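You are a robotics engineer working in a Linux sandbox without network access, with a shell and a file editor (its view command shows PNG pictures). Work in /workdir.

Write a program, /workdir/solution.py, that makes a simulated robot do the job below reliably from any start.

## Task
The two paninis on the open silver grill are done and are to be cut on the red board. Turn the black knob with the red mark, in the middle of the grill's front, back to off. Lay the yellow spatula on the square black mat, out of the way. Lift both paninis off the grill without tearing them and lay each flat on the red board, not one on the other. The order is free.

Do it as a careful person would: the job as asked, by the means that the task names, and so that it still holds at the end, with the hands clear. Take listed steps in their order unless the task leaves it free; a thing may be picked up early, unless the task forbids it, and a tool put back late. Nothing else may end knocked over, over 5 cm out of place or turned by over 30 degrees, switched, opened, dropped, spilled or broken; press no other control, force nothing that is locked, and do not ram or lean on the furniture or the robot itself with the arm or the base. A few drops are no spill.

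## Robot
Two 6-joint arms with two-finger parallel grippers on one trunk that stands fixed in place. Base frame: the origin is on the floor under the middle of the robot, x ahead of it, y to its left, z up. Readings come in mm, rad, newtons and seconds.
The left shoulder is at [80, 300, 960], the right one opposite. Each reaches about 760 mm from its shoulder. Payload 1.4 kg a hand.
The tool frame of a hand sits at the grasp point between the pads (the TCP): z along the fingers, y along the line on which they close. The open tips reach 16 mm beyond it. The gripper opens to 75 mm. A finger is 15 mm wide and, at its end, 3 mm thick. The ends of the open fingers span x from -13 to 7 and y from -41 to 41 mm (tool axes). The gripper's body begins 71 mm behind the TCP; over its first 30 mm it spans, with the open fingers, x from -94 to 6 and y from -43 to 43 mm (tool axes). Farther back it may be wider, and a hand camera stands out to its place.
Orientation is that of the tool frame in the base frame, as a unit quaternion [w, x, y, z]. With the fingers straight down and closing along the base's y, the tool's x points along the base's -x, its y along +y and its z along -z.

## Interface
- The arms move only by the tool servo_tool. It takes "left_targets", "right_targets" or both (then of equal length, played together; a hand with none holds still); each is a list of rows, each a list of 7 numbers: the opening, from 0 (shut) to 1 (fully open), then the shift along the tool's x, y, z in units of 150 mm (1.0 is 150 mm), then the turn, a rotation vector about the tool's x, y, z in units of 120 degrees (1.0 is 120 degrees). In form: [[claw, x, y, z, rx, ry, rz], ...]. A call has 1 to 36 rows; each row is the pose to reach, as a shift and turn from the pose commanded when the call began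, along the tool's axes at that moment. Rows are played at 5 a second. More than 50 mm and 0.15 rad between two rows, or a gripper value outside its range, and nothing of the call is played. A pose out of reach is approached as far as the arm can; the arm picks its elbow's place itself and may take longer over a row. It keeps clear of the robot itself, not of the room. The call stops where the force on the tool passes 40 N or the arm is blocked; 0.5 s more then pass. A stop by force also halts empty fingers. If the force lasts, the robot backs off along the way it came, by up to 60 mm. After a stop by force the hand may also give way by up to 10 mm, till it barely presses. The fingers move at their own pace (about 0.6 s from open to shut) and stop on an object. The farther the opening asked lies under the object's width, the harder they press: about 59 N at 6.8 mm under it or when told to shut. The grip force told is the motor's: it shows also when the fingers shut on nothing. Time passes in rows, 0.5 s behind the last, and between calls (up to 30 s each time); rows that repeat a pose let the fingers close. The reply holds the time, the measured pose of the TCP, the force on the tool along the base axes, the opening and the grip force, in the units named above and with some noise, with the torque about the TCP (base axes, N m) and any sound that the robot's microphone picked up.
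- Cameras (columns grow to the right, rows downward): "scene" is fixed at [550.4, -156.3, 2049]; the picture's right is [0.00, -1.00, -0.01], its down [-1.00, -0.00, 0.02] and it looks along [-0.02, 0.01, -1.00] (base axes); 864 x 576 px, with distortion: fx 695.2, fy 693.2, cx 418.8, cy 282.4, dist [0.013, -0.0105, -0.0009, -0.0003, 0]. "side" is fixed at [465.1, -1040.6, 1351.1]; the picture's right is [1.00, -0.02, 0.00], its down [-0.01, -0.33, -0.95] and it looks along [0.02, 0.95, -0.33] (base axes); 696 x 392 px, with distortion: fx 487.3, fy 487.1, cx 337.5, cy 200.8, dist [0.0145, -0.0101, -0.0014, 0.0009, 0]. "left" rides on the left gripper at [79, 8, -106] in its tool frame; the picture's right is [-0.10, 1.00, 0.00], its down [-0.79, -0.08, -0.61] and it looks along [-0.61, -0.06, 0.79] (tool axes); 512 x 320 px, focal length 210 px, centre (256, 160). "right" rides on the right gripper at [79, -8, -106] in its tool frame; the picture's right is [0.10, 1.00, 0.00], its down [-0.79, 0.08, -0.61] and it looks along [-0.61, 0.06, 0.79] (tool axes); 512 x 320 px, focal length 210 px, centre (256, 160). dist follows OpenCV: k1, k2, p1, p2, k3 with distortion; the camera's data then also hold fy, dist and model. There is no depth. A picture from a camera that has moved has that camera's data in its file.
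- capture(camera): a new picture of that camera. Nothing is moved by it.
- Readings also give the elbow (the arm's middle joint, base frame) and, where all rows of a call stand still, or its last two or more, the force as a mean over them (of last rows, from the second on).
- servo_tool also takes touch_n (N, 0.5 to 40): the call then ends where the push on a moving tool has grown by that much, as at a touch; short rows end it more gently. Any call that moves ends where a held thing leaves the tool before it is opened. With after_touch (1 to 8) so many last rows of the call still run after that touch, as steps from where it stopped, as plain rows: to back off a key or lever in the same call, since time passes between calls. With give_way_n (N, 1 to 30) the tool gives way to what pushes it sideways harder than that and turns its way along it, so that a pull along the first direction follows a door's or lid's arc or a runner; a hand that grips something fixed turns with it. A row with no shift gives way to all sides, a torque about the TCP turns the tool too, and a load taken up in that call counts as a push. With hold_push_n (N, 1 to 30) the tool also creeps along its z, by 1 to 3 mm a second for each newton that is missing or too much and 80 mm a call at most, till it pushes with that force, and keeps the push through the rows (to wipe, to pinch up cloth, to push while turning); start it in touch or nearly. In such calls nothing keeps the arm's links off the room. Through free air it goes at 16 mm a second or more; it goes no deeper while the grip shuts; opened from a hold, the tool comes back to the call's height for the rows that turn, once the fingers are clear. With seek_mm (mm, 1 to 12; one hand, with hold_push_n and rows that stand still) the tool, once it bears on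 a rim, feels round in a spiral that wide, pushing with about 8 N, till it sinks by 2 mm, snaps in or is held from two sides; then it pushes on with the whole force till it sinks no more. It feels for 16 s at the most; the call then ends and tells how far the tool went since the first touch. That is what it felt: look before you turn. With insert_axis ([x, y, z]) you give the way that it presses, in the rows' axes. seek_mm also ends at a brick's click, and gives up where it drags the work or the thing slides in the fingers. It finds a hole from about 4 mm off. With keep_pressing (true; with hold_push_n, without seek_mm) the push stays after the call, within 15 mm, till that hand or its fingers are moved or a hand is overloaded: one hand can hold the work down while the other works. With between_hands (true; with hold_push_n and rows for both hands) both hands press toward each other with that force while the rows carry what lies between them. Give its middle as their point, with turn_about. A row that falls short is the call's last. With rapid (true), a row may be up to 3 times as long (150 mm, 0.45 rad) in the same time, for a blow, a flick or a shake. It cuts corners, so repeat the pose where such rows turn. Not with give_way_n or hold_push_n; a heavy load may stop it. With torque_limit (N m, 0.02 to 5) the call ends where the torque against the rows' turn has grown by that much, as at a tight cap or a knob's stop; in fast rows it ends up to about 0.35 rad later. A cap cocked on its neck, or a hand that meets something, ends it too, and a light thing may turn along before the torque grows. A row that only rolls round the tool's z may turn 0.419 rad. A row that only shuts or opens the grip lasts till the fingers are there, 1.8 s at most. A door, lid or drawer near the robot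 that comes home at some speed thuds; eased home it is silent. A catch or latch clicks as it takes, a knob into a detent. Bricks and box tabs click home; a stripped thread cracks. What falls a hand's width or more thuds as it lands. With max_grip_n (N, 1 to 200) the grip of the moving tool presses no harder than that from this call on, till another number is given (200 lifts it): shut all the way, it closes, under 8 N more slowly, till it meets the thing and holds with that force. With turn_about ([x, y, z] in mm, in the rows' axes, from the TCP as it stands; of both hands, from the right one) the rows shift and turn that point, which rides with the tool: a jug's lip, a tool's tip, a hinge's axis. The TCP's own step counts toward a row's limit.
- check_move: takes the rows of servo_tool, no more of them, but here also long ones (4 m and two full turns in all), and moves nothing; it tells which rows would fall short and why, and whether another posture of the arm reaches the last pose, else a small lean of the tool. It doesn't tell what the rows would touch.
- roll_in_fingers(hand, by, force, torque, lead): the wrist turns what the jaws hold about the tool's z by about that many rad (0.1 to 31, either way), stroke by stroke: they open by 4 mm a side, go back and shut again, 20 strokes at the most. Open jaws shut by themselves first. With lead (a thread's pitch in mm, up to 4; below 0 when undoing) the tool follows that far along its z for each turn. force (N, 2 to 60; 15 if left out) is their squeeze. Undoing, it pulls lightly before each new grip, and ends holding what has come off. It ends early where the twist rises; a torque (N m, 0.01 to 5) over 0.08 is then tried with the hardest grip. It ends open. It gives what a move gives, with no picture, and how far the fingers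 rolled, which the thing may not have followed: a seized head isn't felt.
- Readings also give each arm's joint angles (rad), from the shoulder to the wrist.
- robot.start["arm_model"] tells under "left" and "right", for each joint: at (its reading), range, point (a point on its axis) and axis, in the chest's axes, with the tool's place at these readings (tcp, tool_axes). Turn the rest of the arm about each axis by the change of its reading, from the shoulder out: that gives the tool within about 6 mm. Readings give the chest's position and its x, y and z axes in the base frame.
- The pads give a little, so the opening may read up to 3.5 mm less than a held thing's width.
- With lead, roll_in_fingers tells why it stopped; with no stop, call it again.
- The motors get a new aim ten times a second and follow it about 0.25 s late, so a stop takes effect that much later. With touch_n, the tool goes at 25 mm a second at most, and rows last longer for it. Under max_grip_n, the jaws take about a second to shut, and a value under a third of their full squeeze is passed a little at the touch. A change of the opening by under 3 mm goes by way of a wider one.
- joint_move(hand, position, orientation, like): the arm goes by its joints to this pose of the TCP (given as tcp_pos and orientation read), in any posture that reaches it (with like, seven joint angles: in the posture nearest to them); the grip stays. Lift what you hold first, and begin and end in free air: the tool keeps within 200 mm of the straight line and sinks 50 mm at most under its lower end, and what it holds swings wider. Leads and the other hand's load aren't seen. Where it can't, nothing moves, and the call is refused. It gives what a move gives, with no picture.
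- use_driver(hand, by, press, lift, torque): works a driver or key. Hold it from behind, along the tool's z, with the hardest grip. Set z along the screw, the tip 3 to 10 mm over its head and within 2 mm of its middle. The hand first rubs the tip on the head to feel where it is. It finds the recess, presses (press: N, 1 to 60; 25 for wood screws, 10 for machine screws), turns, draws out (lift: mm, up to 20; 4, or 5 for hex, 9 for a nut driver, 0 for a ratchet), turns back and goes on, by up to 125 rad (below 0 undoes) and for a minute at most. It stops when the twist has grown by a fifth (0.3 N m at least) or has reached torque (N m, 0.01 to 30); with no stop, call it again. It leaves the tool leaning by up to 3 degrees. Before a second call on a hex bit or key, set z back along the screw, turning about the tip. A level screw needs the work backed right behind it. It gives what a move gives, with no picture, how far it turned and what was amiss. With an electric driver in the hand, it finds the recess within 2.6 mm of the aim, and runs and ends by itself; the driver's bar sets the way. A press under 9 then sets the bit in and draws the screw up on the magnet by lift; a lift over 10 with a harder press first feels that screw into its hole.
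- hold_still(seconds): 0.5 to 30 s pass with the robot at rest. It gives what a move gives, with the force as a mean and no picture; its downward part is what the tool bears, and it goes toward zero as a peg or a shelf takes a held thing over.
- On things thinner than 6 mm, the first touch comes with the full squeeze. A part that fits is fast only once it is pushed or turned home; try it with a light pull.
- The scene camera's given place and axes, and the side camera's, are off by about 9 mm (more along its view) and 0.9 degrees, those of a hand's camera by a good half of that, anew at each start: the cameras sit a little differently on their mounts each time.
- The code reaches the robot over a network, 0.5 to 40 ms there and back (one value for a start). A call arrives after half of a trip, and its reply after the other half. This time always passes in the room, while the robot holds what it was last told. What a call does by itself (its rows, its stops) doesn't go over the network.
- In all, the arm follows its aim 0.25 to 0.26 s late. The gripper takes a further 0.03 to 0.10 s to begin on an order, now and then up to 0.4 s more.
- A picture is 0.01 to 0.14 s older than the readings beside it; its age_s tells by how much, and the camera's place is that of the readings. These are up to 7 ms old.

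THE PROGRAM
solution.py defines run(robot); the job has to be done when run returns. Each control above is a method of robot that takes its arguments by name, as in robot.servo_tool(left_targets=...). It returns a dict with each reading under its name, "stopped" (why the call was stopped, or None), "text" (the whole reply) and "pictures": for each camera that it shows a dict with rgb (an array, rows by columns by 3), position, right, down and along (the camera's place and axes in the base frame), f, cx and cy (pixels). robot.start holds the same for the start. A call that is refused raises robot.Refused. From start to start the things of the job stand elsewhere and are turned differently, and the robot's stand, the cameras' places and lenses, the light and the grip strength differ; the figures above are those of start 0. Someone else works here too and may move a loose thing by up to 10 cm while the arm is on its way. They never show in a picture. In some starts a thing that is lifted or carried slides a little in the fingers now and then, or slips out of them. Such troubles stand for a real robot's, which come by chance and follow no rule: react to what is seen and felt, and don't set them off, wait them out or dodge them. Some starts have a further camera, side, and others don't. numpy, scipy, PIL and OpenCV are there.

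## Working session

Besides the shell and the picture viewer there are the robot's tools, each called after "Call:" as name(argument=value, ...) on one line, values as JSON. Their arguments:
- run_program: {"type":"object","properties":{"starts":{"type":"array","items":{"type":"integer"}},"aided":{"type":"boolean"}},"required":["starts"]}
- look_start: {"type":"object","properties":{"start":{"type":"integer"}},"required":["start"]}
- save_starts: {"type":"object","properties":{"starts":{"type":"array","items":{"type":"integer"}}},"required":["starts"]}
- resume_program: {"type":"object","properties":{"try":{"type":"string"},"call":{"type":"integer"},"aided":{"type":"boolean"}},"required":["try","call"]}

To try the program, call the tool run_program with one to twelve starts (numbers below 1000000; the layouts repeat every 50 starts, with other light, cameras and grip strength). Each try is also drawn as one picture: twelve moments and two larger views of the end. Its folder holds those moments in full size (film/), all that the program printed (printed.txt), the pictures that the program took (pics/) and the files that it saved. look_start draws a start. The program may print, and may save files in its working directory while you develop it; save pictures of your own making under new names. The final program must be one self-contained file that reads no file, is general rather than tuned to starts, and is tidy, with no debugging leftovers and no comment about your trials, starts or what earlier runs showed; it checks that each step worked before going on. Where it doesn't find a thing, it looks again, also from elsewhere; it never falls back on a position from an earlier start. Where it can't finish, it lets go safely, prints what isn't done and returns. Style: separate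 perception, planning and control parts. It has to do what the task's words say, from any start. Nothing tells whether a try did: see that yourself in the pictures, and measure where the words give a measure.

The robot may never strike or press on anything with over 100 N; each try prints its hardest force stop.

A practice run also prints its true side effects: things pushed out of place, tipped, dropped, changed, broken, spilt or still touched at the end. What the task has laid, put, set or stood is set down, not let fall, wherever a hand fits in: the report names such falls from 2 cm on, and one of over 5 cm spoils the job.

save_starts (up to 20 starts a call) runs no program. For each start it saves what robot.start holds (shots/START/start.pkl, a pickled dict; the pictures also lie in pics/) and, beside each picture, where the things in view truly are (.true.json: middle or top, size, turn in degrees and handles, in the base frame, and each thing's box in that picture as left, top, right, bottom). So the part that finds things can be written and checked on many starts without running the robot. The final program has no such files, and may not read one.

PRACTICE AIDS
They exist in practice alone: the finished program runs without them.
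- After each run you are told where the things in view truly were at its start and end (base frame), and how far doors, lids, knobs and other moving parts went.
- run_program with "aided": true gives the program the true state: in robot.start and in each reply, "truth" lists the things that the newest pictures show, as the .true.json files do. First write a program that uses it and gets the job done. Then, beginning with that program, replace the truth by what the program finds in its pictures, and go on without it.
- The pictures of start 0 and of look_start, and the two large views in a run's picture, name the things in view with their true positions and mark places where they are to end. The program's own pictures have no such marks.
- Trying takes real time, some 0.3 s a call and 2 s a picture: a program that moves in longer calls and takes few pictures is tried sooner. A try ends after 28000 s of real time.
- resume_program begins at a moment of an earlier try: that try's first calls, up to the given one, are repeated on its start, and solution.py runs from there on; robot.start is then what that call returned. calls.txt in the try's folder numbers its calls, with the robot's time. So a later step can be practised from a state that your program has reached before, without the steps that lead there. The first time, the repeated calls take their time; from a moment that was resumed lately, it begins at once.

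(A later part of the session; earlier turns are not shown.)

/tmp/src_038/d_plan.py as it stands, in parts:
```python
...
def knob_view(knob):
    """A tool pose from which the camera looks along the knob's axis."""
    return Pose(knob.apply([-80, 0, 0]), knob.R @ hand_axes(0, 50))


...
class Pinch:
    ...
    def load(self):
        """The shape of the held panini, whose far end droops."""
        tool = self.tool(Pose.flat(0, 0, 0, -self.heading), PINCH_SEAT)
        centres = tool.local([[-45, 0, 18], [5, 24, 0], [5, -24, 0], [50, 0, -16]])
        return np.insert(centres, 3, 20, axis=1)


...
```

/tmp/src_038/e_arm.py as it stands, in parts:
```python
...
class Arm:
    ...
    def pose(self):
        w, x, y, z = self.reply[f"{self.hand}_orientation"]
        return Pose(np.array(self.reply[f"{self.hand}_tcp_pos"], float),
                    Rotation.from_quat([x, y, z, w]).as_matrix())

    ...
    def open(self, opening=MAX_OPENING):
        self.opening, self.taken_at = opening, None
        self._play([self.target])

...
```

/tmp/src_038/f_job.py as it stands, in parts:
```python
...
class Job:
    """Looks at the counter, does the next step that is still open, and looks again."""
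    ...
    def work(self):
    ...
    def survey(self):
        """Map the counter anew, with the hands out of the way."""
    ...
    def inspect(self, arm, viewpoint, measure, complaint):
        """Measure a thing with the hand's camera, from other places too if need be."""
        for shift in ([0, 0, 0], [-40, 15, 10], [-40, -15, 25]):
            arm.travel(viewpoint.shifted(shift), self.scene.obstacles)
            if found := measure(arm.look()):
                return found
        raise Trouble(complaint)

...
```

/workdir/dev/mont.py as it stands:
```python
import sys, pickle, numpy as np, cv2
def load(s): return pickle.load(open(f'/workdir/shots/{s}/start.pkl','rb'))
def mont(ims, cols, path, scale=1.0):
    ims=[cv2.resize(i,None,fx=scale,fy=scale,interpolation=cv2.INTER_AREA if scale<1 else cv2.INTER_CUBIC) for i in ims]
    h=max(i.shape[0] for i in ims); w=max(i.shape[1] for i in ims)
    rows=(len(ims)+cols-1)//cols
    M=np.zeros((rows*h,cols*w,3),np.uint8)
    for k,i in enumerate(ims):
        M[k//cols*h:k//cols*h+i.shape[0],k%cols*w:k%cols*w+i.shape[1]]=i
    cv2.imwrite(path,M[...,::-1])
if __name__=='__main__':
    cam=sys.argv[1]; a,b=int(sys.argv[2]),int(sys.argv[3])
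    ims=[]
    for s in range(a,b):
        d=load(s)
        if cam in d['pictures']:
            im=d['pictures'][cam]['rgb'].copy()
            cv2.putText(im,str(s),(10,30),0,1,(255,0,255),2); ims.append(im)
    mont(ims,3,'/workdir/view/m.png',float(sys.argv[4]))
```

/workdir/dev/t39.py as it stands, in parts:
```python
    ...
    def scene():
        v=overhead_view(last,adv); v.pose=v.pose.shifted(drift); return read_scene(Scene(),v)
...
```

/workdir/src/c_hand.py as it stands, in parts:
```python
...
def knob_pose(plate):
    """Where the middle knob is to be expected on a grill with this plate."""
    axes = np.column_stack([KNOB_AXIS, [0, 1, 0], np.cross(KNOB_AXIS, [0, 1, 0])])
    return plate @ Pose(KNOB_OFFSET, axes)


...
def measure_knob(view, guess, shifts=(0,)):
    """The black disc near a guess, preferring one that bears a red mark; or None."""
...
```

```bash
cd /workdir; python3 - <<'E'
import cv2, numpy as np
d='runs/040_start432/pics/'
names=['027_right','045_left','053_right','080_left','087_right','113_left','124_right','131_right','150_right']
ims=[cv2.imread(d+n+'.png') for n in names]
for im,n in zip(ims,names): cv2.putText(im,n,(5,20),0,0.6,(255,255,0),2)
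cv2.imwrite('view/a.png',np.vstack([np.hstack(ims[i:i+3]) for i in (0,3,6)]))
names=['024','042','050','077','085','111','122','148','170']
ims=[cv2.resize(cv2.imread(d+n+'_scene.png')[160:400,220:560],None,fx=1.5,fy=1.5,interpolation=cv2.INTER_CUBIC) for n in names]
for im,n in zip(ims,names): cv2.putText(im,n,(5,20),0,0.6,(255,255,0),2)
cv2.imwrite('view/b.png',np.vstack([np.hstack(ims[i:i+3]) for i in (0,3,6)]))
E
cat dev/t42.py; cat src/e_arm.py
```

```text
from lib import *
import sys,pickle
from PIL import Image
def pic(run,name):
    f=f'/workdir/runs/{run}/pics/{name}'
    d=json.load(open(f+'.json')); d['rgb']=np.array(Image.open(f+'.png').convert('RGB')); return d
r=Run('/workdir/runs/036_start334'); st=r.start
mount=tcp(st,'right').inverse()@View(st['pictures']['right']).pose
run='035_start334'; cam=r.cam['right']
def look(n,w=75.):
    p=pic(run,n); t=View(p).pose@mount.inverse(); return cam.view(p,t,w),t
for n in ('002_right','018_right','025_right','062_right'): look(n)
ims=[]
for s,n in (('087_scene','089_right'),('102_scene','104_right'),('117_scene','119_right')):
    sc=read_scene(Scene(),overhead_view(pic(run,s),r.adv)); g=[p for p in sc.paninis if p.pose.p[2]>990][0]
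    if not ims: drift=np.array([611.8,-580.3,1004])-g.pose.p
    g=replace(g,pose=g.pose.shifted(drift))
    v,t=look(n); print(g.pose.p,g.pose.yaw,t.p,cam.mount_shift)
    solid=np.vstack([g.outline+UP*z for z in (1.,39.)]); c=silhouette(solid)
    pose,share=search_contour(v,v.bread,c,g.pose,(8,8,6,2,2,3),(-12,0,12)); e=np.array([-55,0,10.]); print('   ',share,pose.apply(e)-g.pose.apply(e))
    K=2; o=cv2.resize(v.rgb[20:260,130:380],None,fx=K,fy=K)
    for P,col in ((g.pose,(0,0,255)),(pose,(0,255,0))):
        for q in (v.project(P.apply(c(v,P)[0]))-[130,20]+.5)*K: cv2.circle(o,tuple(q.astype(int)),1,col,-1)
    ims.append(o)
mont(ims,3,'/workdir/view/a.png',1)


# ======================================================================================
# Control: one arm
# ======================================================================================

FAST, CAREFUL, SLOW = 1.0, 0.55, 0.2        # shares of the longest step that a row may take
ROW_LIMITS = np.array([47.0, 8.0])          # mm and degrees
ROWS_PER_CALL = 36
NO_TRIM = Pose(np.zeros(3), np.eye(3))


class Trouble(Exception):
    """A step did not work; the job lets go, looks again and carries on."""


def paced(way, speed):
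    """Rows along a list of poses that start and end gently."""
    gaps = np.array([a.gap(b) for a, b in zip(way, way[1:])])
    effort = np.r_[0, np.cumsum((gaps / ROW_LIMITS).max(axis=1) / speed + 1e-6)]
    t = np.linspace(0, 1, int(1.4 * effort[-1]) + 2)[1:]
    eased = t - 0.4 * np.sin(2 * np.pi * t) / (2 * np.pi)
    marks = np.interp(eased * effort[-1], effort, range(len(way)))
    legs = np.minimum(marks.astype(int), len(way) - 2)
    return [way[leg].toward(way[leg + 1], mark - leg) for leg, mark in zip(legs, marks)]


class Arm:
    """Moves a hand to poses as they are read, making up for the friction of its soft joints."""

    def __init__(self, robot, hand):
        self.robot, self.hand, self.reply = robot, hand, robot.start
        self.kinematics = Kinematics(robot.start, hand)
        self.camera = HandCamera(robot.start["pictures"][hand], self.pose, self.width)
        self.home = home_pose(hand)
        self.opening = MAX_OPENING      # asked of the fingers from the next move on
        self.taken_at = None            # where the hand took what it holds
        self.target = self.pose         # where the hand should be
        self.command = self.pose        # what the robot was last told
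        self.trim = NO_TRIM             # from the one to the other
        self.adrift = False             # whether the command is only known roughly

    @property
    def pose(self):
        w, x, y, z = self.reply[f"{self.hand}_orientation"]
        return Pose(np.array(self.reply[f"{self.hand}_tcp_pos"], float),
                    Rotation.from_quat([x, y, z, w]).as_matrix())

    @property
    def width(self):
        return self.reply[f"{self.hand}_gripper_width"]

    @property
    def holding(self):
        return self.taken_at is not None and self.width > 6

    @property
    def parked(self):
        return self.target.gap(self.home)[0] < 30

    def _row(self, command):
        step = self.command.inverse() @ command
        return [self.opening / MAX_OPENING, *step.p / 150, *rotvec(step.R) / np.radians(120)]

    def _play(self, poses, **options):
        commands = [Pose(pose.p + self.trim.p, self.trim.R @ pose.R) for pose in poses]
        lead_in = int(np.max(self.command.gap(commands[0]) / ROW_LIMITS))
        shares = np.arange(1, lead_in + 1) / (lead_in + 1)
        commands[:0] = [self.command.toward(commands[0], share) for share in shares]
        self.target = poses[-1]
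        for first in range(0, len(commands), ROWS_PER_CALL):
            part = commands[first:first + ROWS_PER_CALL]
            rows = np.array([self._row(command) for command in part]).tolist()
            try:
                self.reply = self.robot.servo_tool(**{f"{self.hand}_targets": rows}, **options)
            except self.robot.Refused as refusal:
                self._give_up(f"a move was refused: {refusal}")
            self.command = part[-1]
            if DEBUG: self.report(len(rows))
            self._check_arrival()

    def _check_arrival(self):
        stopped = self.reply["stopped"] or ""
        aim = Pose(self.command.p - self.trim.p, self.trim.R.T @ self.command.R)
        distance, angle = self.pose.gap(aim)
        if "left the tool" in stopped:
            self.taken_at = None
        if stopped or "out of reach" in self.reply["text"]:
            self.command, self.trim, self.adrift = self.pose, NO_TRIM, True
        if stopped or distance > 35 or angle > 12:
            self._give_up(stopped or f"the {self.hand} hand fell short of its aim")

    def _give_up(self, reason):
        self.target, self.trim = self.pose, NO_TRIM
        raise Trouble(reason)

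    def anchor(self):
        """After a move that was cut short, tell the robot anew where the hand belongs."""
        if self.adrift:
            x, y, z, w = Rotation.from_matrix(self.target.R).as_quat().tolist()
            with suppress(self.robot.Refused):
                self.reply = self.robot.joint_move(
                    hand=self.hand, position=self.target.p.tolist(), orientation=[w, x, y, z],
                    like=list(self.reply[f"{self.hand}_joint angles"]))
                self.command, self.trim, self.adrift = self.target, NO_TRIM, False
                if DEBUG: self.report(0)

    def follow(self, *legs, speed=CAREFUL):
        """Each leg is a list of poses; the hand slows down between legs."""
        rows, start = [], self.target
        for leg in legs:
            rows += paced([start] + leg, speed)
            start = leg[-1]
        self._play(rows)

    def move(self, *goals, speed=CAREFUL):
        self.follow(*[[goal] for goal in goals], speed=speed)

    def travel(self, goal, obstacles, load=None):
        """Go to a pose over the obstacles; load is the shape of what is held."""
        shape = np.vstack([hand_body(self.hand), finger_tips(MAX_OPENING)])
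        margins, speed = ((25, 25), (12, 12)), FAST
        if load is not None:
            shape, margins, speed = np.vstack([shape, load]), ((25, 5), (15, 5), (5, 5)), CAREFUL
        for pair in margins:
            if route := plan_route(self.kinematics, self.target, goal, shape, obstacles, *pair):
                self.trim = NO_TRIM
                self.follow(route, speed=speed)
                return
        raise Trouble(f"the {self.hand} arm finds no free way")

    def lift(self, goal):
        """Friction works the other way now, so the trim of the way down is dropped."""
        self.trim = NO_TRIM
        self.move(self.kinematics.drawn_in(goal, 16), speed=SLOW)

    def withdraw(self):
        """Draw the fingers back and up, which also bends a stretched arm."""
        with suppress(Trouble):
            self.move(self.kinematics.drawn_in(self.target.advanced(-35).shifted(20 * UP), 25))

    def settle(self, tolerance, rounds=2):
        """Shift the command until the reading matches the target, in mm and in degrees."""
        for _ in range(rounds):
            if max(self.pose.gap(self.target)) < tolerance:
                return
            shift = np.clip(self.target.p - self.pose.p, -12, 12)
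            spin = np.clip(rotvec(self.target.R @ self.pose.R.T), -0.05, 0.05)
            self.trim = Pose(np.clip(self.trim.p + shift, -22, 22), rot(spin) @ self.trim.R)
            self._play([self.target])

    def relax(self):
        """Aim at where the hand is, so that it no longer leans on what it touches."""
        self.target, self.trim = self.pose, NO_TRIM
        self._play([self.target])

    def shut(self, force):
        """Close the fingers with that force; returns how wide the held thing is."""
        self.opening = 0.0
        for _ in range(3):
            with suppress(Trouble):
                self._play([self.target] * 2, max_grip_n=force)
                if self.reply[f"{self.hand}_grasp_force"] > 0.5 * force:
                    break
        self.taken_at = self.pose
        return self.width

    def open(self, opening=MAX_OPENING):
        self.opening, self.taken_at = opening, None
        self._play([self.target])

    def look(self):
        picture = self.robot.capture(camera=self.hand)["pictures"][self.hand]
        return self.camera.view(picture, self.pose, self.width)
```

View /workdir/view/a.png

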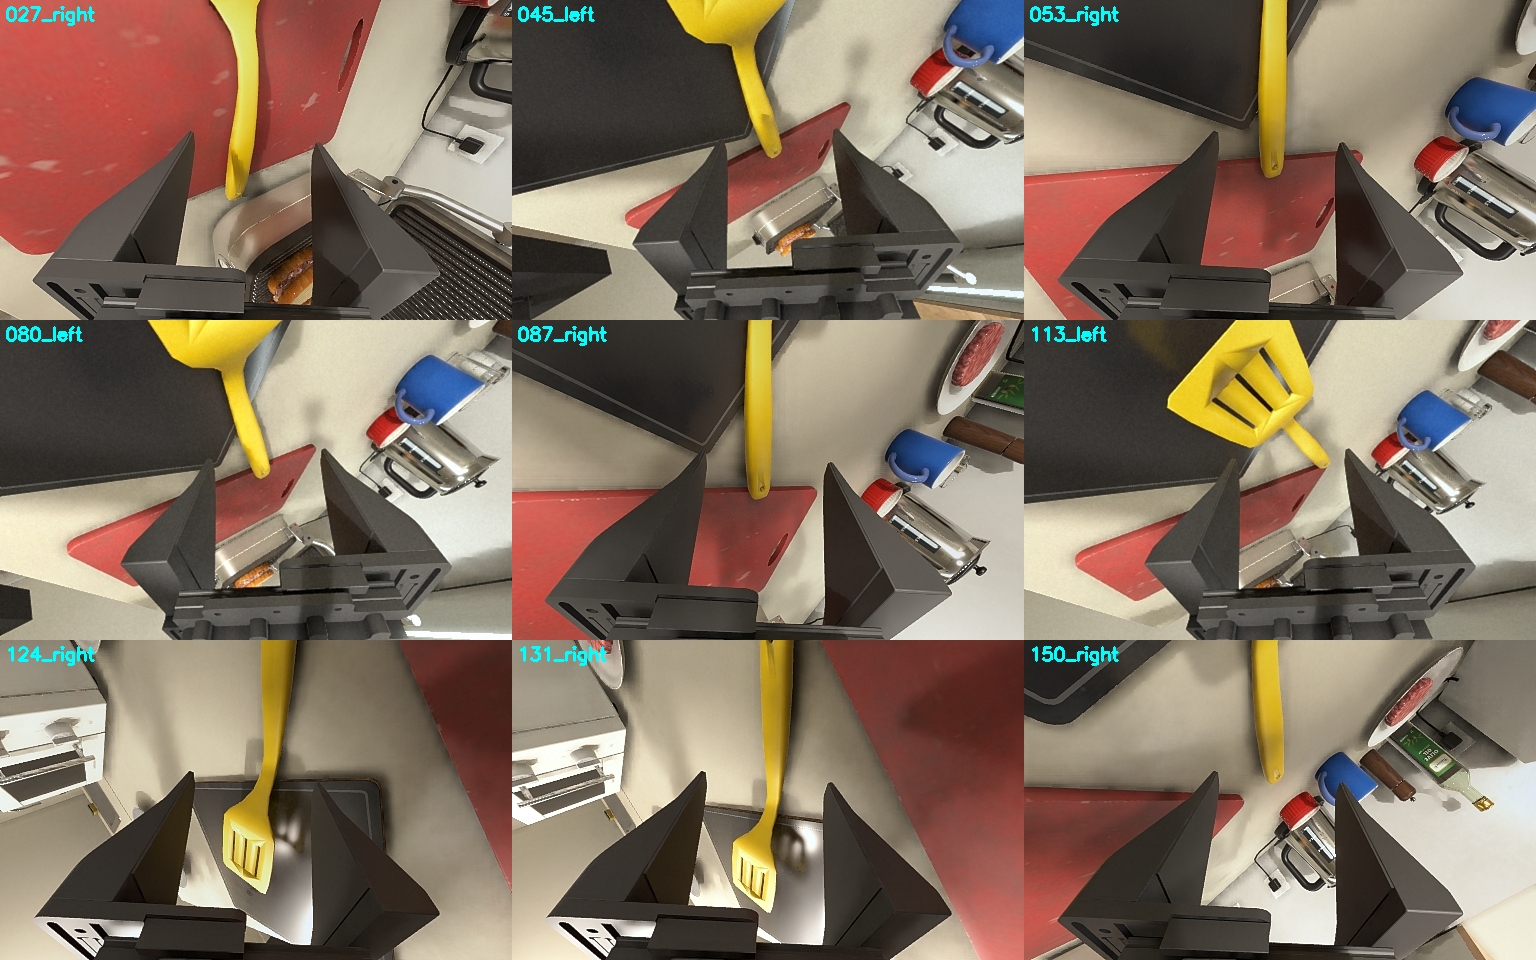

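View /workdir/view/b.png

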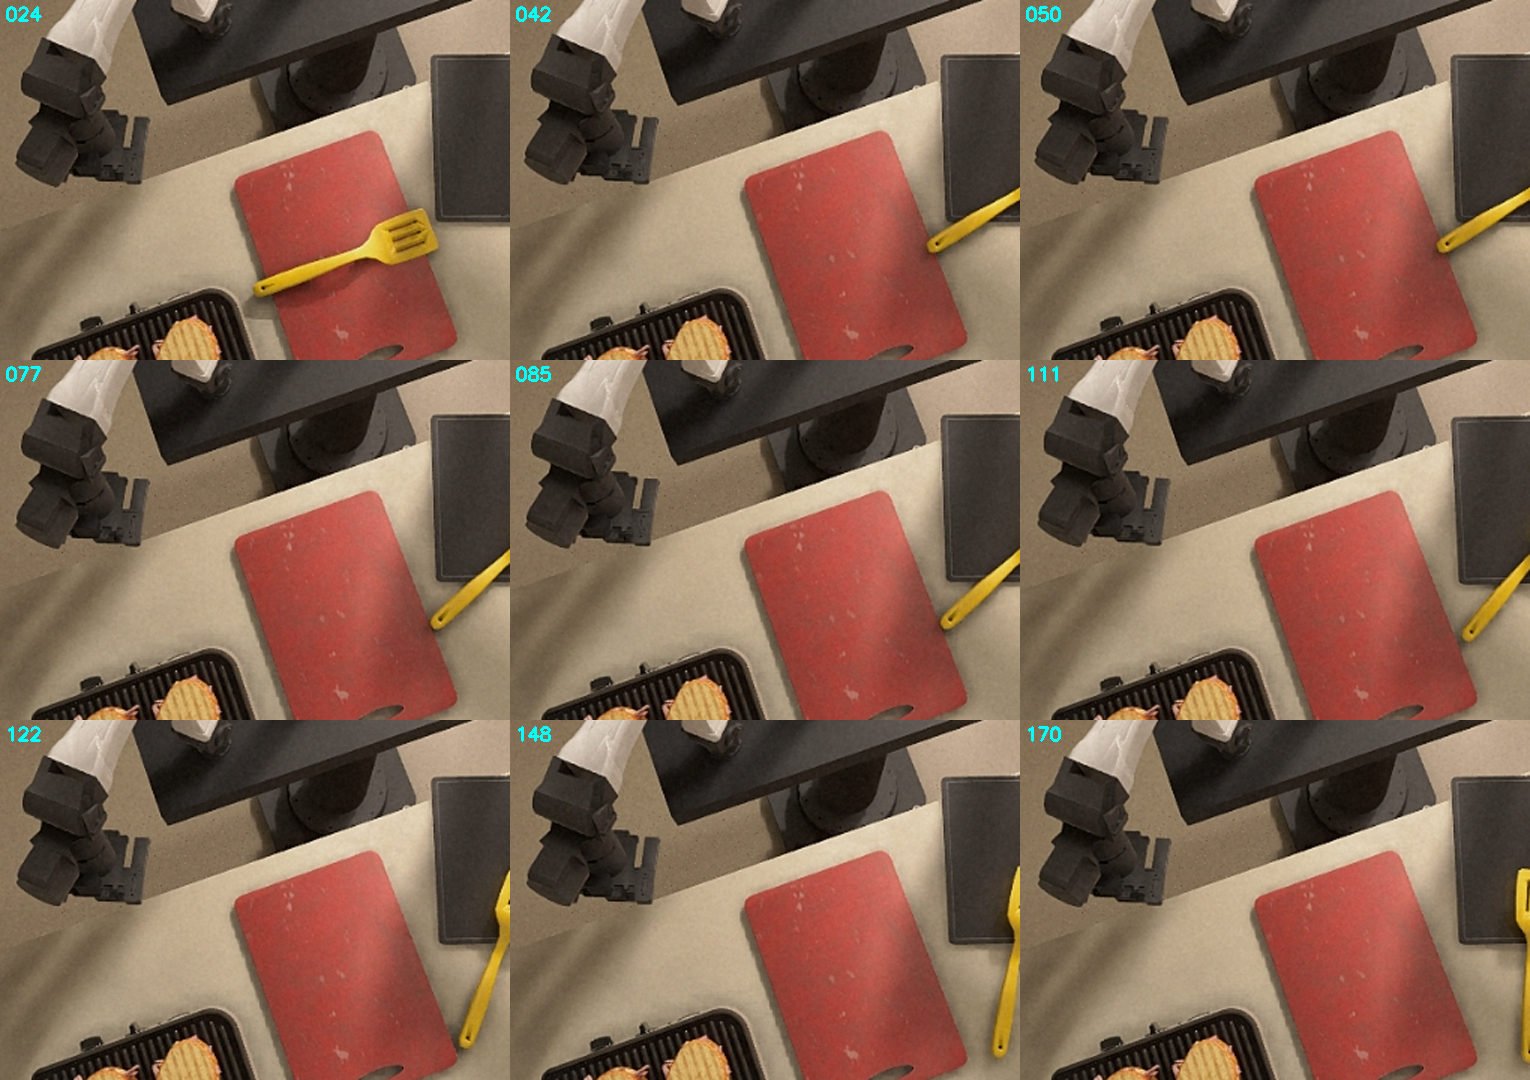

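```bash
cd /workdir; cat dev/build.sh; cat dev/lib.py; ls dev; ls runs/036_start330; ls shots | tr '\n' ' '; cat runs/040_start432/pics/053_right.json
```

```text
#!/bin/bash
# build.sh dev [extra.py] | final
cd /workdir
if [ "$1" = dev ]; then cat src/[a-z]_*.py $2 dev/debug.py > solution.py
else cat src/[a-z]_*.py | python3 -c "
import sys
out=[];skip=None
for l in sys.stdin:
    ind=len(l)-len(l.lstrip())
    if skip is not None and l.strip() and ind>skip: continue
    skip=None
    if l.lstrip().startswith('if DEBUG'): skip=ind; continue
    out.append(l)
sys.stdout.write(''.join(out))" > solution.py; fi
python3 -m py_compile solution.py && wc -l solution.py
import glob
DEBUG=False
for _f in sorted(glob.glob('/workdir/src/[a-z]_*.py')): exec(compile(open(_f).read(),_f,'exec'))
from mont import *
import json,time
np.set_printoptions(precision=1,suppress=True,linewidth=170)
def quat(q): return Rotation.from_quat([q[1],q[2],q[3],q[0]]).as_matrix()
def tcp(d,h): return Pose(np.array(d[h+'_tcp_pos'],float),quat(d[h+'_orientation']))
class Run:
        s.path=path; s.start=d=pickle.load(open(path+'/start.pkl','rb'))
        s.cam={h:HandCamera(d['pictures'][h],tcp(d,h),d[h+'_gripper_width']) for h in ('left','right')}
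        s.files=sorted(glob.glob(path+'/c[0-9][0-9]_*.pkl'))
        s.adv=overhead_advance(overhead_view(d['pictures']['scene']))
    def get(s,n):
        f=[f for f in s.files if f'/c{n:02d}_' in f][0]; r=pickle.load(open(f,'rb')); h=list(r['pictures'])[0]; d=r['reading']
        v=overhead_view(r['pictures'][h],s.adv) if h=='scene' else s.cam[h].view(r['pictures'][h],tcp(d,h),d[h+'_gripper_width'])
        return v,r
def things(r,name): return [t for t in r.get('truth',[]) if t['name']==name and 'centre' in t]
arm0.py
build.sh
debug.py
e1.py
e10.py
e11.py
e12.py
e13.py
e14.py
e2.py
e20.py
e3.py
e4.py
e5.py
e6.py
e7.py
e8.py
e9.py
ed.py
ends.py
ends2.py
f.sh
geo.py
kin.py
lib.py
mk.sh
mont.py
p.py
r.py
s.py
t1.py
t10.py
t11.py
t12.py
t13.py
t14.py
t15.py
t16.py
t17.py
t18.py
t19.py
t2.py
t20.py
t21.py
t22.py
t23.py
t24.py
t25.py
t26.py
t27.py
t28.py
t29.py
t3.py
t30.py
t31.py
t32.py
t33.py
t34.py
t35.py
t36.py
t37.py
t38.py
t39.py
t4.py
t40.py
t41.py
t42.py
t43.py
t5.py
t6.py
t7.py
t8.py
t9.py
tab.py
v.py
w.py
x_drop.py
x_grip.py
x_hold.py
x_look.py
x_probe.py
z.py
c01_right.pkl
c02_right.pkl
c03_right.pkl
c04_right.pkl
c05_scene.pkl
c06_right.pkl
c07_right.pkl
c08_scene.pkl
c09_right.pkl
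c10_scene.pkl
c11_right.pkl
c12_right.pkl
c13_scene.pkl
c14_scene.pkl
c15_right.pkl
c16_right.pkl
c17_right.pkl
c18_right.pkl
c19_scene.pkl
c20_right.pkl
c21_right.pkl
c22_scene.pkl
c23_right.pkl
c24_right.pkl
c25_right.pkl
c26_right.pkl
c27_scene.pkl
c28_right.pkl
c29_right.pkl
c30_scene.pkl
calls.txt
film
film.png
pics
printed.txt
solution.py
start.pkl
0 1 10 100 101 102 103 104 105 106 107 108 109 11 110 111 112 113 114 115 116 117 118 119 12 120 121 122 123 124 125 126 127 128 129 13 130 131 132 133 134 135 136 137 138 14 15 150 151 152 153 154 155 156 157 158 159 16 160 161 162 163 164 165 166 167 168 169 17 170 171 172 173 174 175 176 177 178 179 18 180 181 182 183 184 185 186 187 188 189 19 2 20 21 213 22 220 221 222 223 224 225 226 227 228 229 23 230 231 232 233 234 235 236 237 238 239 24 25 250 251 252 253 254 255 256 257 258 259 26 260 261 262 263 264 265 266 267 268 269 27 28 29 3 30 31 32 33 34 35 36 37 38 39 4 5 50 51 52 53 54 55 56 57 58 59 6 60 61 62 63 64 65 66 67 68 69 7 70 71 72 73 74 75 76 77 78 79 8 80 81 82 83 84 85 86 87 88 89 9 {"position": [454.9, 39.3, 1097.6], "right": [0.8478, 0.2588, 0.463], "down": [-0.0678, -0.8128, 0.5785], "along": [0.526, -0.5218, -0.6715], "f": 210.2, "cx": 256.0, "cy": 160.0, "age_s": 0.11}
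```

```bash
cd /workdir; cat src/b_see.py
```

```text
# ======================================================================================
# Perception: pictures, colours and contours
# ======================================================================================

WARM_WHITE = np.array([210.0, 193.0, 166.0])


def ramp(values, low, high):
    return np.clip((values - low) / (high - low), 0, 1).astype(np.float32)


def disc(size):
    return cv2.getStructuringElement(cv2.MORPH_ELLIPSE, (size, size))


def sample(image, pixels):
    pixels = pixels.astype(np.float32)
    return cv2.remap(image, pixels[..., 0], pixels[..., 1], cv2.INTER_LINEAR)


def counter_colour(pixels):
    """The colour of the pale counter among these pixels, which serves as white.

    Too much light clips red first and blue last, so the hue comes from the pixels that are
    not clipped and the brightness from the blue of them all.
    """
    pixels = pixels.reshape(-1, 3).astype(float)
    top = pixels.max(axis=1)
    pale = (pixels.min(axis=1) > 0.55 * top) & (top > 0.7 * np.percentile(top, 90))
    unclipped = pale & (top < 250) & (top >= np.median(np.where(top < 250, top, 0)))
    hue = np.median(pixels[unclipped], axis=0) if unclipped.sum() > 30 else WARM_WHITE
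    lit = pale & (top >= np.median(top))
    return hue * max(np.median(pixels[lit, 2]) / hue[2], 1) if lit.any() else hue


class View:
    """One picture with its camera, and maps from 0 to 1 of the colours that matter."""

    def __init__(self, picture, mount_shift=(0.0, 0.0, 0.0)):
        self.rgb = np.asarray(picture["rgb"])
        axes = np.array([picture["right"], picture["down"], picture["along"]], float).T
        self.pose = Pose(np.asarray(picture["position"], float) + axes @ mount_shift, axes)
        self.focal = np.array([picture["f"], picture.get("fy", picture["f"])], float)
        self.centre = np.array([picture["cx"], picture["cy"]], float)
        self.dist = np.asarray(picture.get("dist", np.zeros(5)), float)
        self.visible = np.ones(self.rgb.shape[:2], np.float32)
        self.light = self.yellowness = self.redness = None

    def balance(self, white):
        """Work out the colours, given what white looks like in this picture.

        Clipped channels are raised again, so that white stays white and bread stays warm,
        and narrow bleached stripes take the colour of what lies on both sides of them.
        """
        r, g, b = np.moveaxis(self.rgb / white, 2, 0)
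        r_clipped, g_clipped, _ = np.moveaxis(ramp(self.rgb.astype(float), 244, 252), 2, 0)
        g = g + g_clipped * np.maximum(b + np.clip(2.2 * (g - b), 0, 0.42 * b) - g, 0)
        r = r + r_clipped * np.maximum(g + np.clip(0.35 * (g - b), 0, 0.1 * g) - r, 0)
        total = r + g + b + 0.15

        def tint(difference):
            share = cv2.GaussianBlur(difference / total, (0, 0), 0.6)
            filled = cv2.morphologyEx(share, cv2.MORPH_CLOSE, disc(13))
            return share + g_clipped * (filled - share)

        self.light = (total / 3 - 0.05).astype(np.float32)
        self.yellowness, self.redness = tint(g - b), tint(r - g)
        return self

    @property
    def dark(self):
        """On a log scale, so that an edge is as strong in shadow as in full light."""
        shade = ramp(np.log(self.light + 0.02), np.log(1.1), np.log(0.25))
        return shade * ramp(self.redness, 0.16, 0.1)

    @property
    def red(self):
        return ramp(self.redness, 0.08, 0.16) * ramp(self.yellowness, 0.06, 0.03)

    @property
    def yellow(self):
        return ramp(self.yellowness - 0.5 * self.redness, 0.1, 0.17)

    @property
    def crumb(self):
        """The toasted face of a panini, without its browner crust."""
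        return (ramp(self.yellowness, 0.04, 0.07) * ramp(self.yellowness, 0.2, 0.15)
                * ramp(self.redness, 0.12, 0.08) * ramp(self.light, 0.25, 0.4))

    @property
    def bread(self):
        """All of a panini: face, crust and filling."""
        return (ramp(self.yellowness + self.redness, 0.05, 0.12) * ramp(self.light, 0.08, 0.2)
                * (1 - self.red * ramp(self.redness, 0.15, 0.2)))

    def project(self, points):
        local = self.pose.local(points)
        x, y = np.moveaxis(local[..., :2] / np.maximum(local[..., 2:], 1.0), -1, 0)
        k1, k2, p1, p2, k3 = self.dist
        r2 = np.minimum(x * x + y * y, 4.0)
        gain = 1 + r2 * (k1 + r2 * (k2 + r2 * k3))
        bent = np.stack([x * gain + 2 * p1 * x * y + p2 * (r2 + 2 * x * x),
                         y * gain + 2 * p2 * x * y + p1 * (r2 + 2 * y * y)], axis=-1)
        return bent * self.focal + self.centre


class Grid:
    """The working part of the counter as seen from straight above: rows are x, columns y."""

    LOW, HIGH = np.array([200.0, -900.0]), np.array([900.0, 600.0])

    def __init__(self, view, z, step):
        self.step = step
        x, y = np.meshgrid(*map(np.arange, self.LOW, self.HIGH, (step, step)), indexing="ij")
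        self.points = np.stack([x, y, np.full_like(x, z)], axis=-1)
        self.pixels = view.project(self.points)

    def warp(self, image):
        return sample(image, self.pixels)

    def place(self, cells):
        """Base x and y of (column, row) cells."""
        return self.LOW + self.step * np.asarray(cells, float)[..., ::-1]


def outward_normals(pixels):
    along = unit(np.roll(pixels, -1, axis=0) - np.roll(pixels, 1, axis=0))
    winding = np.sign(cv2.contourArea(pixels.astype(np.float32), oriented=True))
    return winding * along[:, ::-1] * [1, -1]


def traced(*outlines):
    """Contour of a thin thing: its outlines themselves, with their normals in the picture."""
    def contour(view, pose):
        normals = [outward_normals(view.project(pose.apply(outline))) for outline in outlines]
        return np.vstack(outlines), np.vstack(normals)
    return contour


def silhouette(solid):
    """Contour of a convex thing, given by points on its surface."""
    def contour(view, pose):
        pixels = view.project(pose.apply(solid))
        hull = cv2.convexHull(pixels.astype(np.float32), returnPoints=False)[:, 0]
        rim = resample(np.column_stack([10 * pixels, solid])[hull], 80)
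        return traced(rim[:, 2:])(view, pose)
    return contour


def find_edges(view, image, pixels, normals, reach):
    """Along each normal: offset and strength of the best step down, and whether it is in sight."""
    offsets = np.arange(-reach - 1.5, reach + 1.6, 0.5)
    line = pixels[:, None] + offsets[:, None] * normals[:, None]
    values, clear = sample(image, line), sample(view.visible, line) > 0.9
    steps = (values[:, :-6] - values[:, 6:]) * clear[:, :-6] * clear[:, 6:]
    offsets = offsets[3:-3]
    best = offsets[np.argmax(steps * np.exp(-0.5 * (offsets / reach) ** 2), axis=1)]
    near = np.maximum(steps, 0) ** 2 * (np.abs(offsets - best[:, None]) <= 2) + 1e-9
    strength = np.sqrt(near.max(axis=1))
    return (near * offsets).sum(axis=1) / near.sum(axis=1), strength, clear[:, len(clear[0]) // 2]


def fit_contour(view, image, contour, pose, spread, reaches, start=None):
    """Move a pose until the thing's contour lies on the edges of a colour map.

    spread holds the expected errors of the pose: shifts in mm, then turns in degrees,
    along the base axes.  reaches tells how many pixels far each round seeks the edges.
    Returns the pose and the share of the visible contour that fits.
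    """
    spread = np.array(spread, float) * np.r_[1, 1, 1, np.radians([1, 1, 1])]

    def moved(x):
        return Pose(pose.p + (x * spread)[:3], rot((x * spread)[3:]) @ pose.R)

    start = start or pose
    x = np.r_[start.p - pose.p, rotvec(start.R @ pose.R.T)] / np.where(spread > 0, spread, np.inf)
    for reach in reaches:
        points, normals = contour(view, moved(x))
        pixels = view.project(moved(x).apply(points))
        offsets, strength, seen = find_edges(view, image, pixels, normals, reach)
        nudged = np.array([view.project(moved(x + e).apply(points)) for e in 0.01 * np.eye(6)])
        slopes = ((nudged - pixels) * normals).sum(axis=2).T / 0.01
        trust = ramp(strength, 0.1, 0.5) * 41 / len(points)
        step = np.zeros(6)
        for width in (reach, reach / 2, max(reach / 4, 1.0)):
            misses = offsets - slopes @ step
            weights = trust / (1 + (misses / width) ** 2) ** 2
            step = np.linalg.solve(slopes.T @ (weights[:, None] * slopes) + np.eye(6),
                                   slopes.T @ (weights * offsets) - x)
        x = x + step
    fits = (strength > 0.2) & (np.abs(misses) < 2.0)
    return moved(x), fits.sum() / max(seen.sum(), 0.4 * len(seen))


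def search_contour(view, image, contour, guess, spread, shifts, favoured=lambda pose: False):
    """The best fit from first guesses that are shifted across the view by these lengths."""
    fit = partial(fit_contour, view, image, contour, guess, spread)
    fits = [fit((12, 8, 5, 3), guess.shifted(view.pose.R[:, :2] @ shift))
            for shift in itertools.product(shifts, shifts)]
    best, _ = max(fits, key=lambda result: result[1] + 0.3 * favoured(result[0]))
    return fit((5, 3, 3), best)


# ======================================================================================
# Perception: mapping the counter from above
# ======================================================================================

def overhead_view(picture, advance=0.0):
    """advance: how much farther along its view the camera truly sits."""
    view = View(picture, (0.0, 0.0, advance))
    return view.balance(counter_colour(Grid(view, COUNTER_Z, 8.0).warp(view.rgb)[15:-12]))


def overhead_advance(view):
    """The camera's error along its view, from the size at which it shows the board."""
    board = find_board(view, height_spread=25.0)
    return 0.0 if board is None else float((board.p[2] - BOARD_Z) / -view.pose.R[2, 2])


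def shape_peaks(view, image, outline, z, period, band):
    """The poses at which a shape lying at height z best matches a colour map, with their scores."""
    grid = Grid(view, z + outline[:, 2].mean(), 4.0)
    half = int((np.linalg.norm(outline[:, :2], axis=1).max() + band) / grid.step) + 2
    plan = cv2.copyMakeBorder(grid.warp(image), half, half, half, half, cv2.BORDER_REPLICATE)
    brush = disc(2 * int(band / grid.step) + 1)
    peaks = []
    for yaw in np.arange(-period / 2, period / 2, 3.0):
        shape = np.zeros((2 * half + 1,) * 2, np.uint8)
        corners = (outline @ turn(UP, yaw).T)[:, 1::-1] / grid.step + half
        cv2.fillPoly(shape, [np.round(corners * 16).astype(np.int32)], 1, shift=4)
        inner, outer = shape - cv2.erode(shape, brush), cv2.dilate(shape, brush) - shape
        template = (inner / inner.sum() - outer / outer.sum()).astype(np.float32)
        _, score, _, cell = cv2.minMaxLoc(cv2.matchTemplate(plan, template, cv2.TM_CCORR))
        peaks.append((score, Pose.flat(*grid.place(cell), z, yaw)))
    return sorted(peaks, key=lambda peak: -peak[0])[:12]


def find_flat(view, image, outlines, z, period, band, height_spread=0.0):
    """Search the counter for a thing that has one of these outlines; its pose, or None.

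    It looks the same every period degrees, and stands out over a band that wide on its rim.
    """
    spread = (10, 10, height_spread, 0, 0, 4)
    fits = [(*fit_contour(view, image, traced(outline), pose, spread, (8, 5, 3)), score)
            for outline in outlines
            for score, pose in shape_peaks(view, image, outline, z, period, band)]
    pose, share, score = max(fits, key=lambda fit: fit[1] + fit[2])
    if DEBUG: find_flat.last = (share, score, np.argmax([f[1] + f[2] for f in fits]) // 12)
    return pose if share > 0.5 and score > 0.2 else None


def find_board(view, height_spread=0.0):
    return find_flat(view, view.red, [rectangle(BOARD_SIZE)], BOARD_Z, 180, 28, height_spread)


def find_plate(view):
    return find_flat(view, view.dark, [rectangle(PLATE_SIZE)], PLATE_Z, 180, 24)


def find_mat(view, plate):
    """The grill's plate is as black and almost as large, so it is blotted out first."""
    dark = view.dark
    if plate:
        blot = view.project(plate.apply(0.8 * rectangle(PLATE_SIZE)))
        cv2.fillPoly(dark, [blot.astype(np.int32)], 0)
    pose = find_flat(view, dark, [rectangle(MAT_SIZE)], MAT_Z, 180, 28)
    return None if plate and pose and pose.gap(plate)[0] < 250 else pose


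def find_spatula(view, scene):
    outlines = [lie.apply(SPATULA_OUTLINE) for lie in SPATULA_LIES]
    pose = find_flat(view, view.yellow, outlines, MAT_Z, 360, 12)
    return pose and scene.rested(pose)


def find_paninis(view, scene):
    """Each toasted face of the right size, at the height of a panini on what lies under it."""
    grid = Grid(view, PLATE_Z, 1.5)
    faces = (cv2.GaussianBlur(grid.warp(view.crumb), (0, 0), 1.0) > 0.5).astype(np.uint8)
    faces = cv2.morphologyEx(faces, cv2.MORPH_CLOSE, np.ones((2, 2), np.uint8))
    faces = cv2.morphologyEx(faces, cv2.MORPH_OPEN, disc(21))
    eye, paninis = view.pose.p, []
    for contour in cv2.findContours(faces, cv2.RETR_EXTERNAL, cv2.CHAIN_APPROX_NONE)[0]:
        rays = np.insert(grid.place(contour[:, 0]), 2, PLATE_Z, axis=1) - eye
        floor = PLATE_Z
        for _ in range(3):
            top = eye + rays * (floor + PANINI_THICKNESS - eye[2]) / rays[:, 2:]
            floor = scene.support(top.mean(axis=0, keepdims=True))[0]
        m = cv2.moments(top[:, :2].astype(np.float32))
        if not 4500 < m["m00"] < 13000:
            continue
        yaw = np.degrees(np.arctan2(2 * m["mu11"], m["mu20"] - m["mu02"])) / 2
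        pose = Pose.flat(m["m10"] / m["m00"], m["m01"] / m["m00"], floor, yaw)
        outline = resample(pose.local(top) * [1, 1, 0], 192).reshape(48, 4, 3).mean(axis=1)
        paninis.append(Panini(pose, outline))
    return paninis


def read_scene(scene, view):
    """Add to a scene what it lacks and this view shows steeply enough to tell its place."""
    def steep(pose):
        return pose if pose and unit(view.pose.p - pose.p)[2] > 0.65 else None

    plate = scene.plate or steep(find_plate(view))
    scene = replace(scene, plate=plate, board=scene.board or steep(find_board(view)),
                    mat=scene.mat or steep(find_mat(view, plate)))
    paninis = tuple(panini for panini in find_paninis(view, scene) if steep(panini.pose)
                    and all(panini.pose.gap(known.pose)[0] > 60 for known in scene.paninis))
    return replace(scene, spatula=scene.spatula or steep(find_spatula(view, scene)),
                   paninis=(scene.paninis + paninis)[:2])


def follow_surfaces(scene, view):
    """The same scene, unless the view shows that the board or the mat has been moved."""
    def moved(old, new):
        return (old and new and old.gap(new)[0] < 200
                and (old.gap(new)[0] > 15 or abs(wrap(new.yaw - old.yaw, 90)) > 6))

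    board, mat = find_board(view), find_mat(view, scene.plate)
    if DEBUG: print("   hover", board and (board.p - scene.board.p), mat and (mat.p - scene.mat.p))
    if moved(scene.board, board):
        spin = Pose.flat(0, 0, 0, wrap(board.yaw - scene.board.yaw, 180))
        carried = spin.shifted(board.p - spin.apply(scene.board.p))
        scene = replace(scene, board=board, paninis=tuple(
            replace(panini, pose=carried @ panini.pose) if panini.pose.p[2] < PLATE_Z else panini
            for panini in scene.paninis))
    return replace(scene, mat=mat) if moved(scene.mat, mat) else scene
```

```bash
cd /workdir; cat dev/debug.py; echo ------; cat dev/x_drop.py; echo -----; cat dev/x_probe.py; echo ----; cat dev/x_grip.py; sed -n 30,40p runs/040_start432/calls.txt
```

```text
# ---- development only ----
import pickle, traceback
DEBUG = True
np.set_printoptions(precision=1, suppress=True, linewidth=200)
_seen = set()
def _truth(r):
    global _seen
    out = []
    for t in r.get('truth', []):
        if t['name'] == 'function dial': out.append(f"K{t['now']}")
        if t['name'] == 'panini': out.append('P' + ','.join(str(int(v)) for v in t['centre']))
        if t['name'] in ('table mat', 'plastic board') and 'centre' in t: out.append(t['name'][-3].upper() + ','.join(str(int(v)) for v in t['centre']))
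        if 'spatula' in t['name']: out.append('S' + ','.join(str(int(v)) for v in t['centre']) + f"/{t.get('yaw')}/{t.get('tilt')}")
    new = [o for o in out if o not in _seen]; _seen = set(out)
    return ' '.join(new)
def _report(s, n):
    r, h = s.reply, s.hand
    import inspect
    who = [f.function for f in inspect.stack()[2:5]]
    e = s.pose.p - s.target.p
    extra = [x for x in r['text'].split('\n') if not x.startswith(('left_', 'right_', 'time', 'chest', 'stopped')) and 'joints allow' not in x]
    print(f"{r['time']:.1f} {h[0]} {who[1] if who[0]=='follow' else who[0]} n{n} p{s.pose.p.round().astype(int)} e{e} {s.pose.gap(s.target)[1]:.1f}d F{np.round(r[h+'_force']).astype(int)} M{np.round(np.array(r[h+'_moment'])*100).astype(int)} w{s.width} g{r[h+'_grasp_force']} {_truth(r)} {r['stopped'] or ''} {' | '.join(extra)}")
Arm.report = _report
def _tell(j):
    s = j.scene; f = lambda p: p and f"{p.p.round().astype(int)}{p.yaw:.0f}"
    print("SCENE", "G", f(s.plate), "B", f(s.board), "M", f(s.mat), "S", f(s.spatula), s.spatula and s.mat and round(spatula_margin(s.spatula, s.mat)), [(f(p.pose), s.board and round(panini_margin(p, s))) for p in s.paninis])
Job.tell = _tell
class Recorder:
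    def __init__(s, robot): s._r = robot; s._last = robot.start; s._n = 0
    def __getattr__(s, k): return getattr(s._r, k)
    def servo_tool(s, **kw):
        s._last = s._r.servo_tool(**kw); return s._last
    def capture(s, **kw):
        r = s._r.capture(**kw); s._n += 1
        pickle.dump({**r, 'reading': s._last}, open(f"c{s._n:02d}_{kw['camera']}.pkl", 'wb')); print(f"   pic c{s._n:02d}_{kw['camera']}")
        return r
_run = run
def run(robot):
    pickle.dump(robot.start, open('start.pkl', 'wb'))
    try: _run(Recorder(robot))
    except Exception: print(traceback.format_exc())
    print(' ' * 3000, end='END')
Arm.snap = lambda s: s.robot.capture(camera=s.hand)
------


# ---- development probe: lose the load once on the way ----
_carry = Job.carry
_lost = set()
def _lossy(self, arm, load, choose_place, lift):
    kind = 'spatula' if len(load) > 4 else 'panini'
    if kind in _lost:
        return _carry(self, arm, load, choose_place, lift)
    _lost.add(kind)
    rng = np.random.default_rng(int(abs(self.robot.start['pictures']['scene']['position'][0]) * 10) + len(_lost))
    if kind == 'spatula':
        axis = unit(arm.target.R[:, 0] * [1, 1, 0])
        sign = -np.sign(np.cross(axis, arm.target.R[:, 2])[0] + 1e-9) * -1
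        goal = Pose(arm.target.p + [-20, 50, rng.uniform(40, 70)], turn(axis, sign * rng.uniform(55, 75)) @ arm.target.R)
        if not arm.kinematics.reaches([goal], 5): goal = Pose(goal.p + [0, 0, 30], arm.target.R)
        arm.move(goal)
    else:
        place = choose_place(self.scene).shifted(lift * UP)
        route = plan_route(arm.kinematics, arm.target, place, np.vstack([hand_body(arm.hand), load]), self.scene.obstacles, 25, 5)
        share = rng.uniform(0.15, 0.75); print('PROBE share', share)
        arm.follow(route[:int(len(route) * share) + 1])
    arm.open()
    raise Trouble('PROBE drop')
Job.carry = _lossy
-----

_init = Job.__init__
def _new(self, robot):
    global PANINI_GRIP
    _init(self, robot)
    if self.scene.mat.p[0] < 460:      # full squeeze
        shut = Arm.shut
        Arm.shut = lambda a, f: max(shut(a, 200.0), 40) if f == PANINI_GRIP else shut(a, f)
        print("PROBE squeeze")
    elif self.scene.mat.p[1] > 230:    # let go from above
        ps = plan_serving
        globals()['plan_serving'] = lambda *a: (lambda t: t and t.shifted(75 * UP))(ps(*a))
        print("PROBE high release")
Job.__init__ = _new
----

_init = Job.__init__
def _init2(s, robot):
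    global PANINI_GRIP
    _init(s, robot)
    mat = [t for t in robot.start['truth'] if t['name'] == 'table mat']
    key = int(abs(robot.start['right_force'][0] * 10) + abs(robot.start['left_force'][1] * 10) + abs(robot.start['left_force'][2] * 10))
    s.grips = [(12, 16), (20, 26), (34, 45)][key % 3]
Job.__init__ = _init2
_pp = Job.pinch_panini
def _pp2(s, arm, panini, pinch):
    global PANINI_GRIP
    PANINI_GRIP = float(s.grips[len(unserved(s.scene)) < 2]); print("GRIP", PANINI_GRIP)
    return _pp(s, arm, panini, pinch)
Job.pinch_panini = _pp2
30 51.6 s servo_tool
31 52.8 s servo_tool
32 57.1 s servo_tool
33 57.9 s joint_move
34 58.0 s capture
35 64.1 s servo_tool
36 64.1 s capture
37 65.3 s servo_tool
38 66.4 s servo_tool
39 70.8 s servo_tool
40 70.8 s capture
```

Call:
save_starts(starts=[432])

```text
shots/432: start.pkl, pics/000_scene.true.json, pics/000_right.true.json, pics/000_left.true.json, pics/000_side.true.json
```

```bash
cd /workdir; cat > dev/x_resume.py <<'E'


# ---- development probe: go on from a moment at which both arms are parked, the knob is off ----
def run(robot):
    now = robot.start
    saved = pickle.load(open('/workdir/shots/%d/start.pkl' % RESUMED, 'rb'))
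    robot.start = saved
    job = Job(robot)
    robot._last = now
    for arm in job.arms.values():
        arm.reply = now; arm.command = arm.target = arm.home
    guess = knob_pose(job.scene.plate); arm = job.arms['right']
    knob = job.inspect(arm, knob_view(guess), lambda v: measure_knob(v, guess, (-15, 0, 15)), 'no knob')
    job.drift = (knob.pose.p - guess.p) * [1, 1, 0]; job.knob = knob
    job.ATTEMPTS = dict(job.ATTEMPTS, panini=0)
    job.survey(); job.work()
E
(cat dev/x_resume.py; echo "RESUMED = 432") > /tmp/x.py; dev/build.sh dev /tmp/x.py
```

```text
1625 solution.py
```

Call:
resume_program(try="040_start432", call=33, aided=true)

```text
start 432: the program ran to its end; ended at 183 s after 79 calls; force stops 0; side effects: none; picture: runs/042_start432/film.png
truly, at the start (base frame, mm): function dial middle [512.0, -568.0, 957.0], turned to 80.5 degrees (shut 0.0, open 80.0); high heat spatula middle [550.0, -231.0, 936.0], turned -90.0 degrees; table mat top [457.0, 126.0, 916.0], turned -110.0 degrees; panini middle [620.0, -507.0, 1024.0]; board top [550.0, -230.0, 921.0], turned 0.0 degrees; panini middle [616.0, -640.0, 1024.0]; table mat middle [457.0, 126.0, 913.0], turned -110.0 degrees; heat dial middle [512.0, -640.0, 956.0], turned to 216.0 degrees (shut 0.0, open 216.0); dinner plate middle [550.0, 550.0, 922.0], turned -90.0 degrees; left cabinet drawer middle [542.0, 505.0, 778.0], slid to 0.0 (shut 0.0, open 475.0); plastic board middle [550.0, -230.0, 915.0], turned 0.0 degrees; panini grill middle [650.0, -570.0, 974.0], turned -90.0 degrees; top right drawer unit drawer middle [542.0, -640.0, 778.0], slid to 0.0 (shut 0.0, open 475.0)
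truly, at the end (base frame, mm): function dial middle [512.0, -568.0, 957.0], turned to -0.7 degrees (shut 0.0, open 80.0); high heat spatula middle [484.0, 101.0, 933.0], turned -68.0 degrees; table mat top [457.0, 126.0, 916.0], turned -110.0 degrees; panini middle [620.0, -507.0, 1024.0]; board top [550.0, -230.0, 921.0], turned 0.0 degrees; panini middle [616.0, -640.0, 1024.0]; heat dial middle [512.0, -640.0, 956.0], turned to 216.0 degrees (shut 0.0, open 216.0); dinner plate middle [550.0, 550.0, 922.0], turned -90.0 degrees; panini grill middle [650.0, -570.0, 974.0], turned -90.0 degrees; plastic board middle [550.0, -230.0, 915.0], turned 0.0 degrees; top right drawer unit drawer middle [542.0, -640.0, 778.0], slid to 0.0 (shut 0.0, open 475.0); table mat middle [457.0, 126.0, 913.0], turned -110.0 degrees; drip drawer middle [660.0, -682.0, 929.0], slid to 0.0 (shut 0.0, open 95.0)
truly, parts that move: function dial turns from 0 (shut) to 80 (open) degrees: 80.5 at the start, -1.5 to 80.5 on the way, -0.7 at the end; heat dial turns from 0 (shut) to 216 (open) degrees: 216 at the start, 216 to 216 on the way, 216 at the end; left cabinet drawer slides from 0 (shut) to 475 (open) mm: 0 at the start, 0 to 0 on the way, 0 at the end; top right drawer unit drawer slides from 0 (shut) to 475 (open) mm: 0 at the start, 0 to 0 on the way, 0 at the end; drip drawer slides from 0 (shut) to 95 (open) mm: 0 at the start, 0 to 0 on the way, 0 at the end; second right drawer unit drawer slides from 0 (shut) to 475 (open) mm: 0 at the start, 0 to 0 on the way, 0 at the end; upper grill plate turns from 0 (shut) to 21 (open) degrees: 2.6 at the start, 2.1 to 2.6 on the way, 2.1 at the end; middle cabinet drawer slides from 0 (shut) to 475 (open) mm: 0 at the start, 0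 to 0 on the way, 0 at the end
                                                                                                                                                                                                                                                                                                                                                                                                                                                                                                                                                                                                                                                                                                                                                                                                                                                                                                                                                                                                                                                                                                                                                                                                                                                                                                                                                                                                                                                                                                                                                                                                                                                                                                                                                                                                                                                                                                                                                                                                                                                                                                                                                                                                                                                                                                                                                                                                                                                                 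                                                                                                                                END
```

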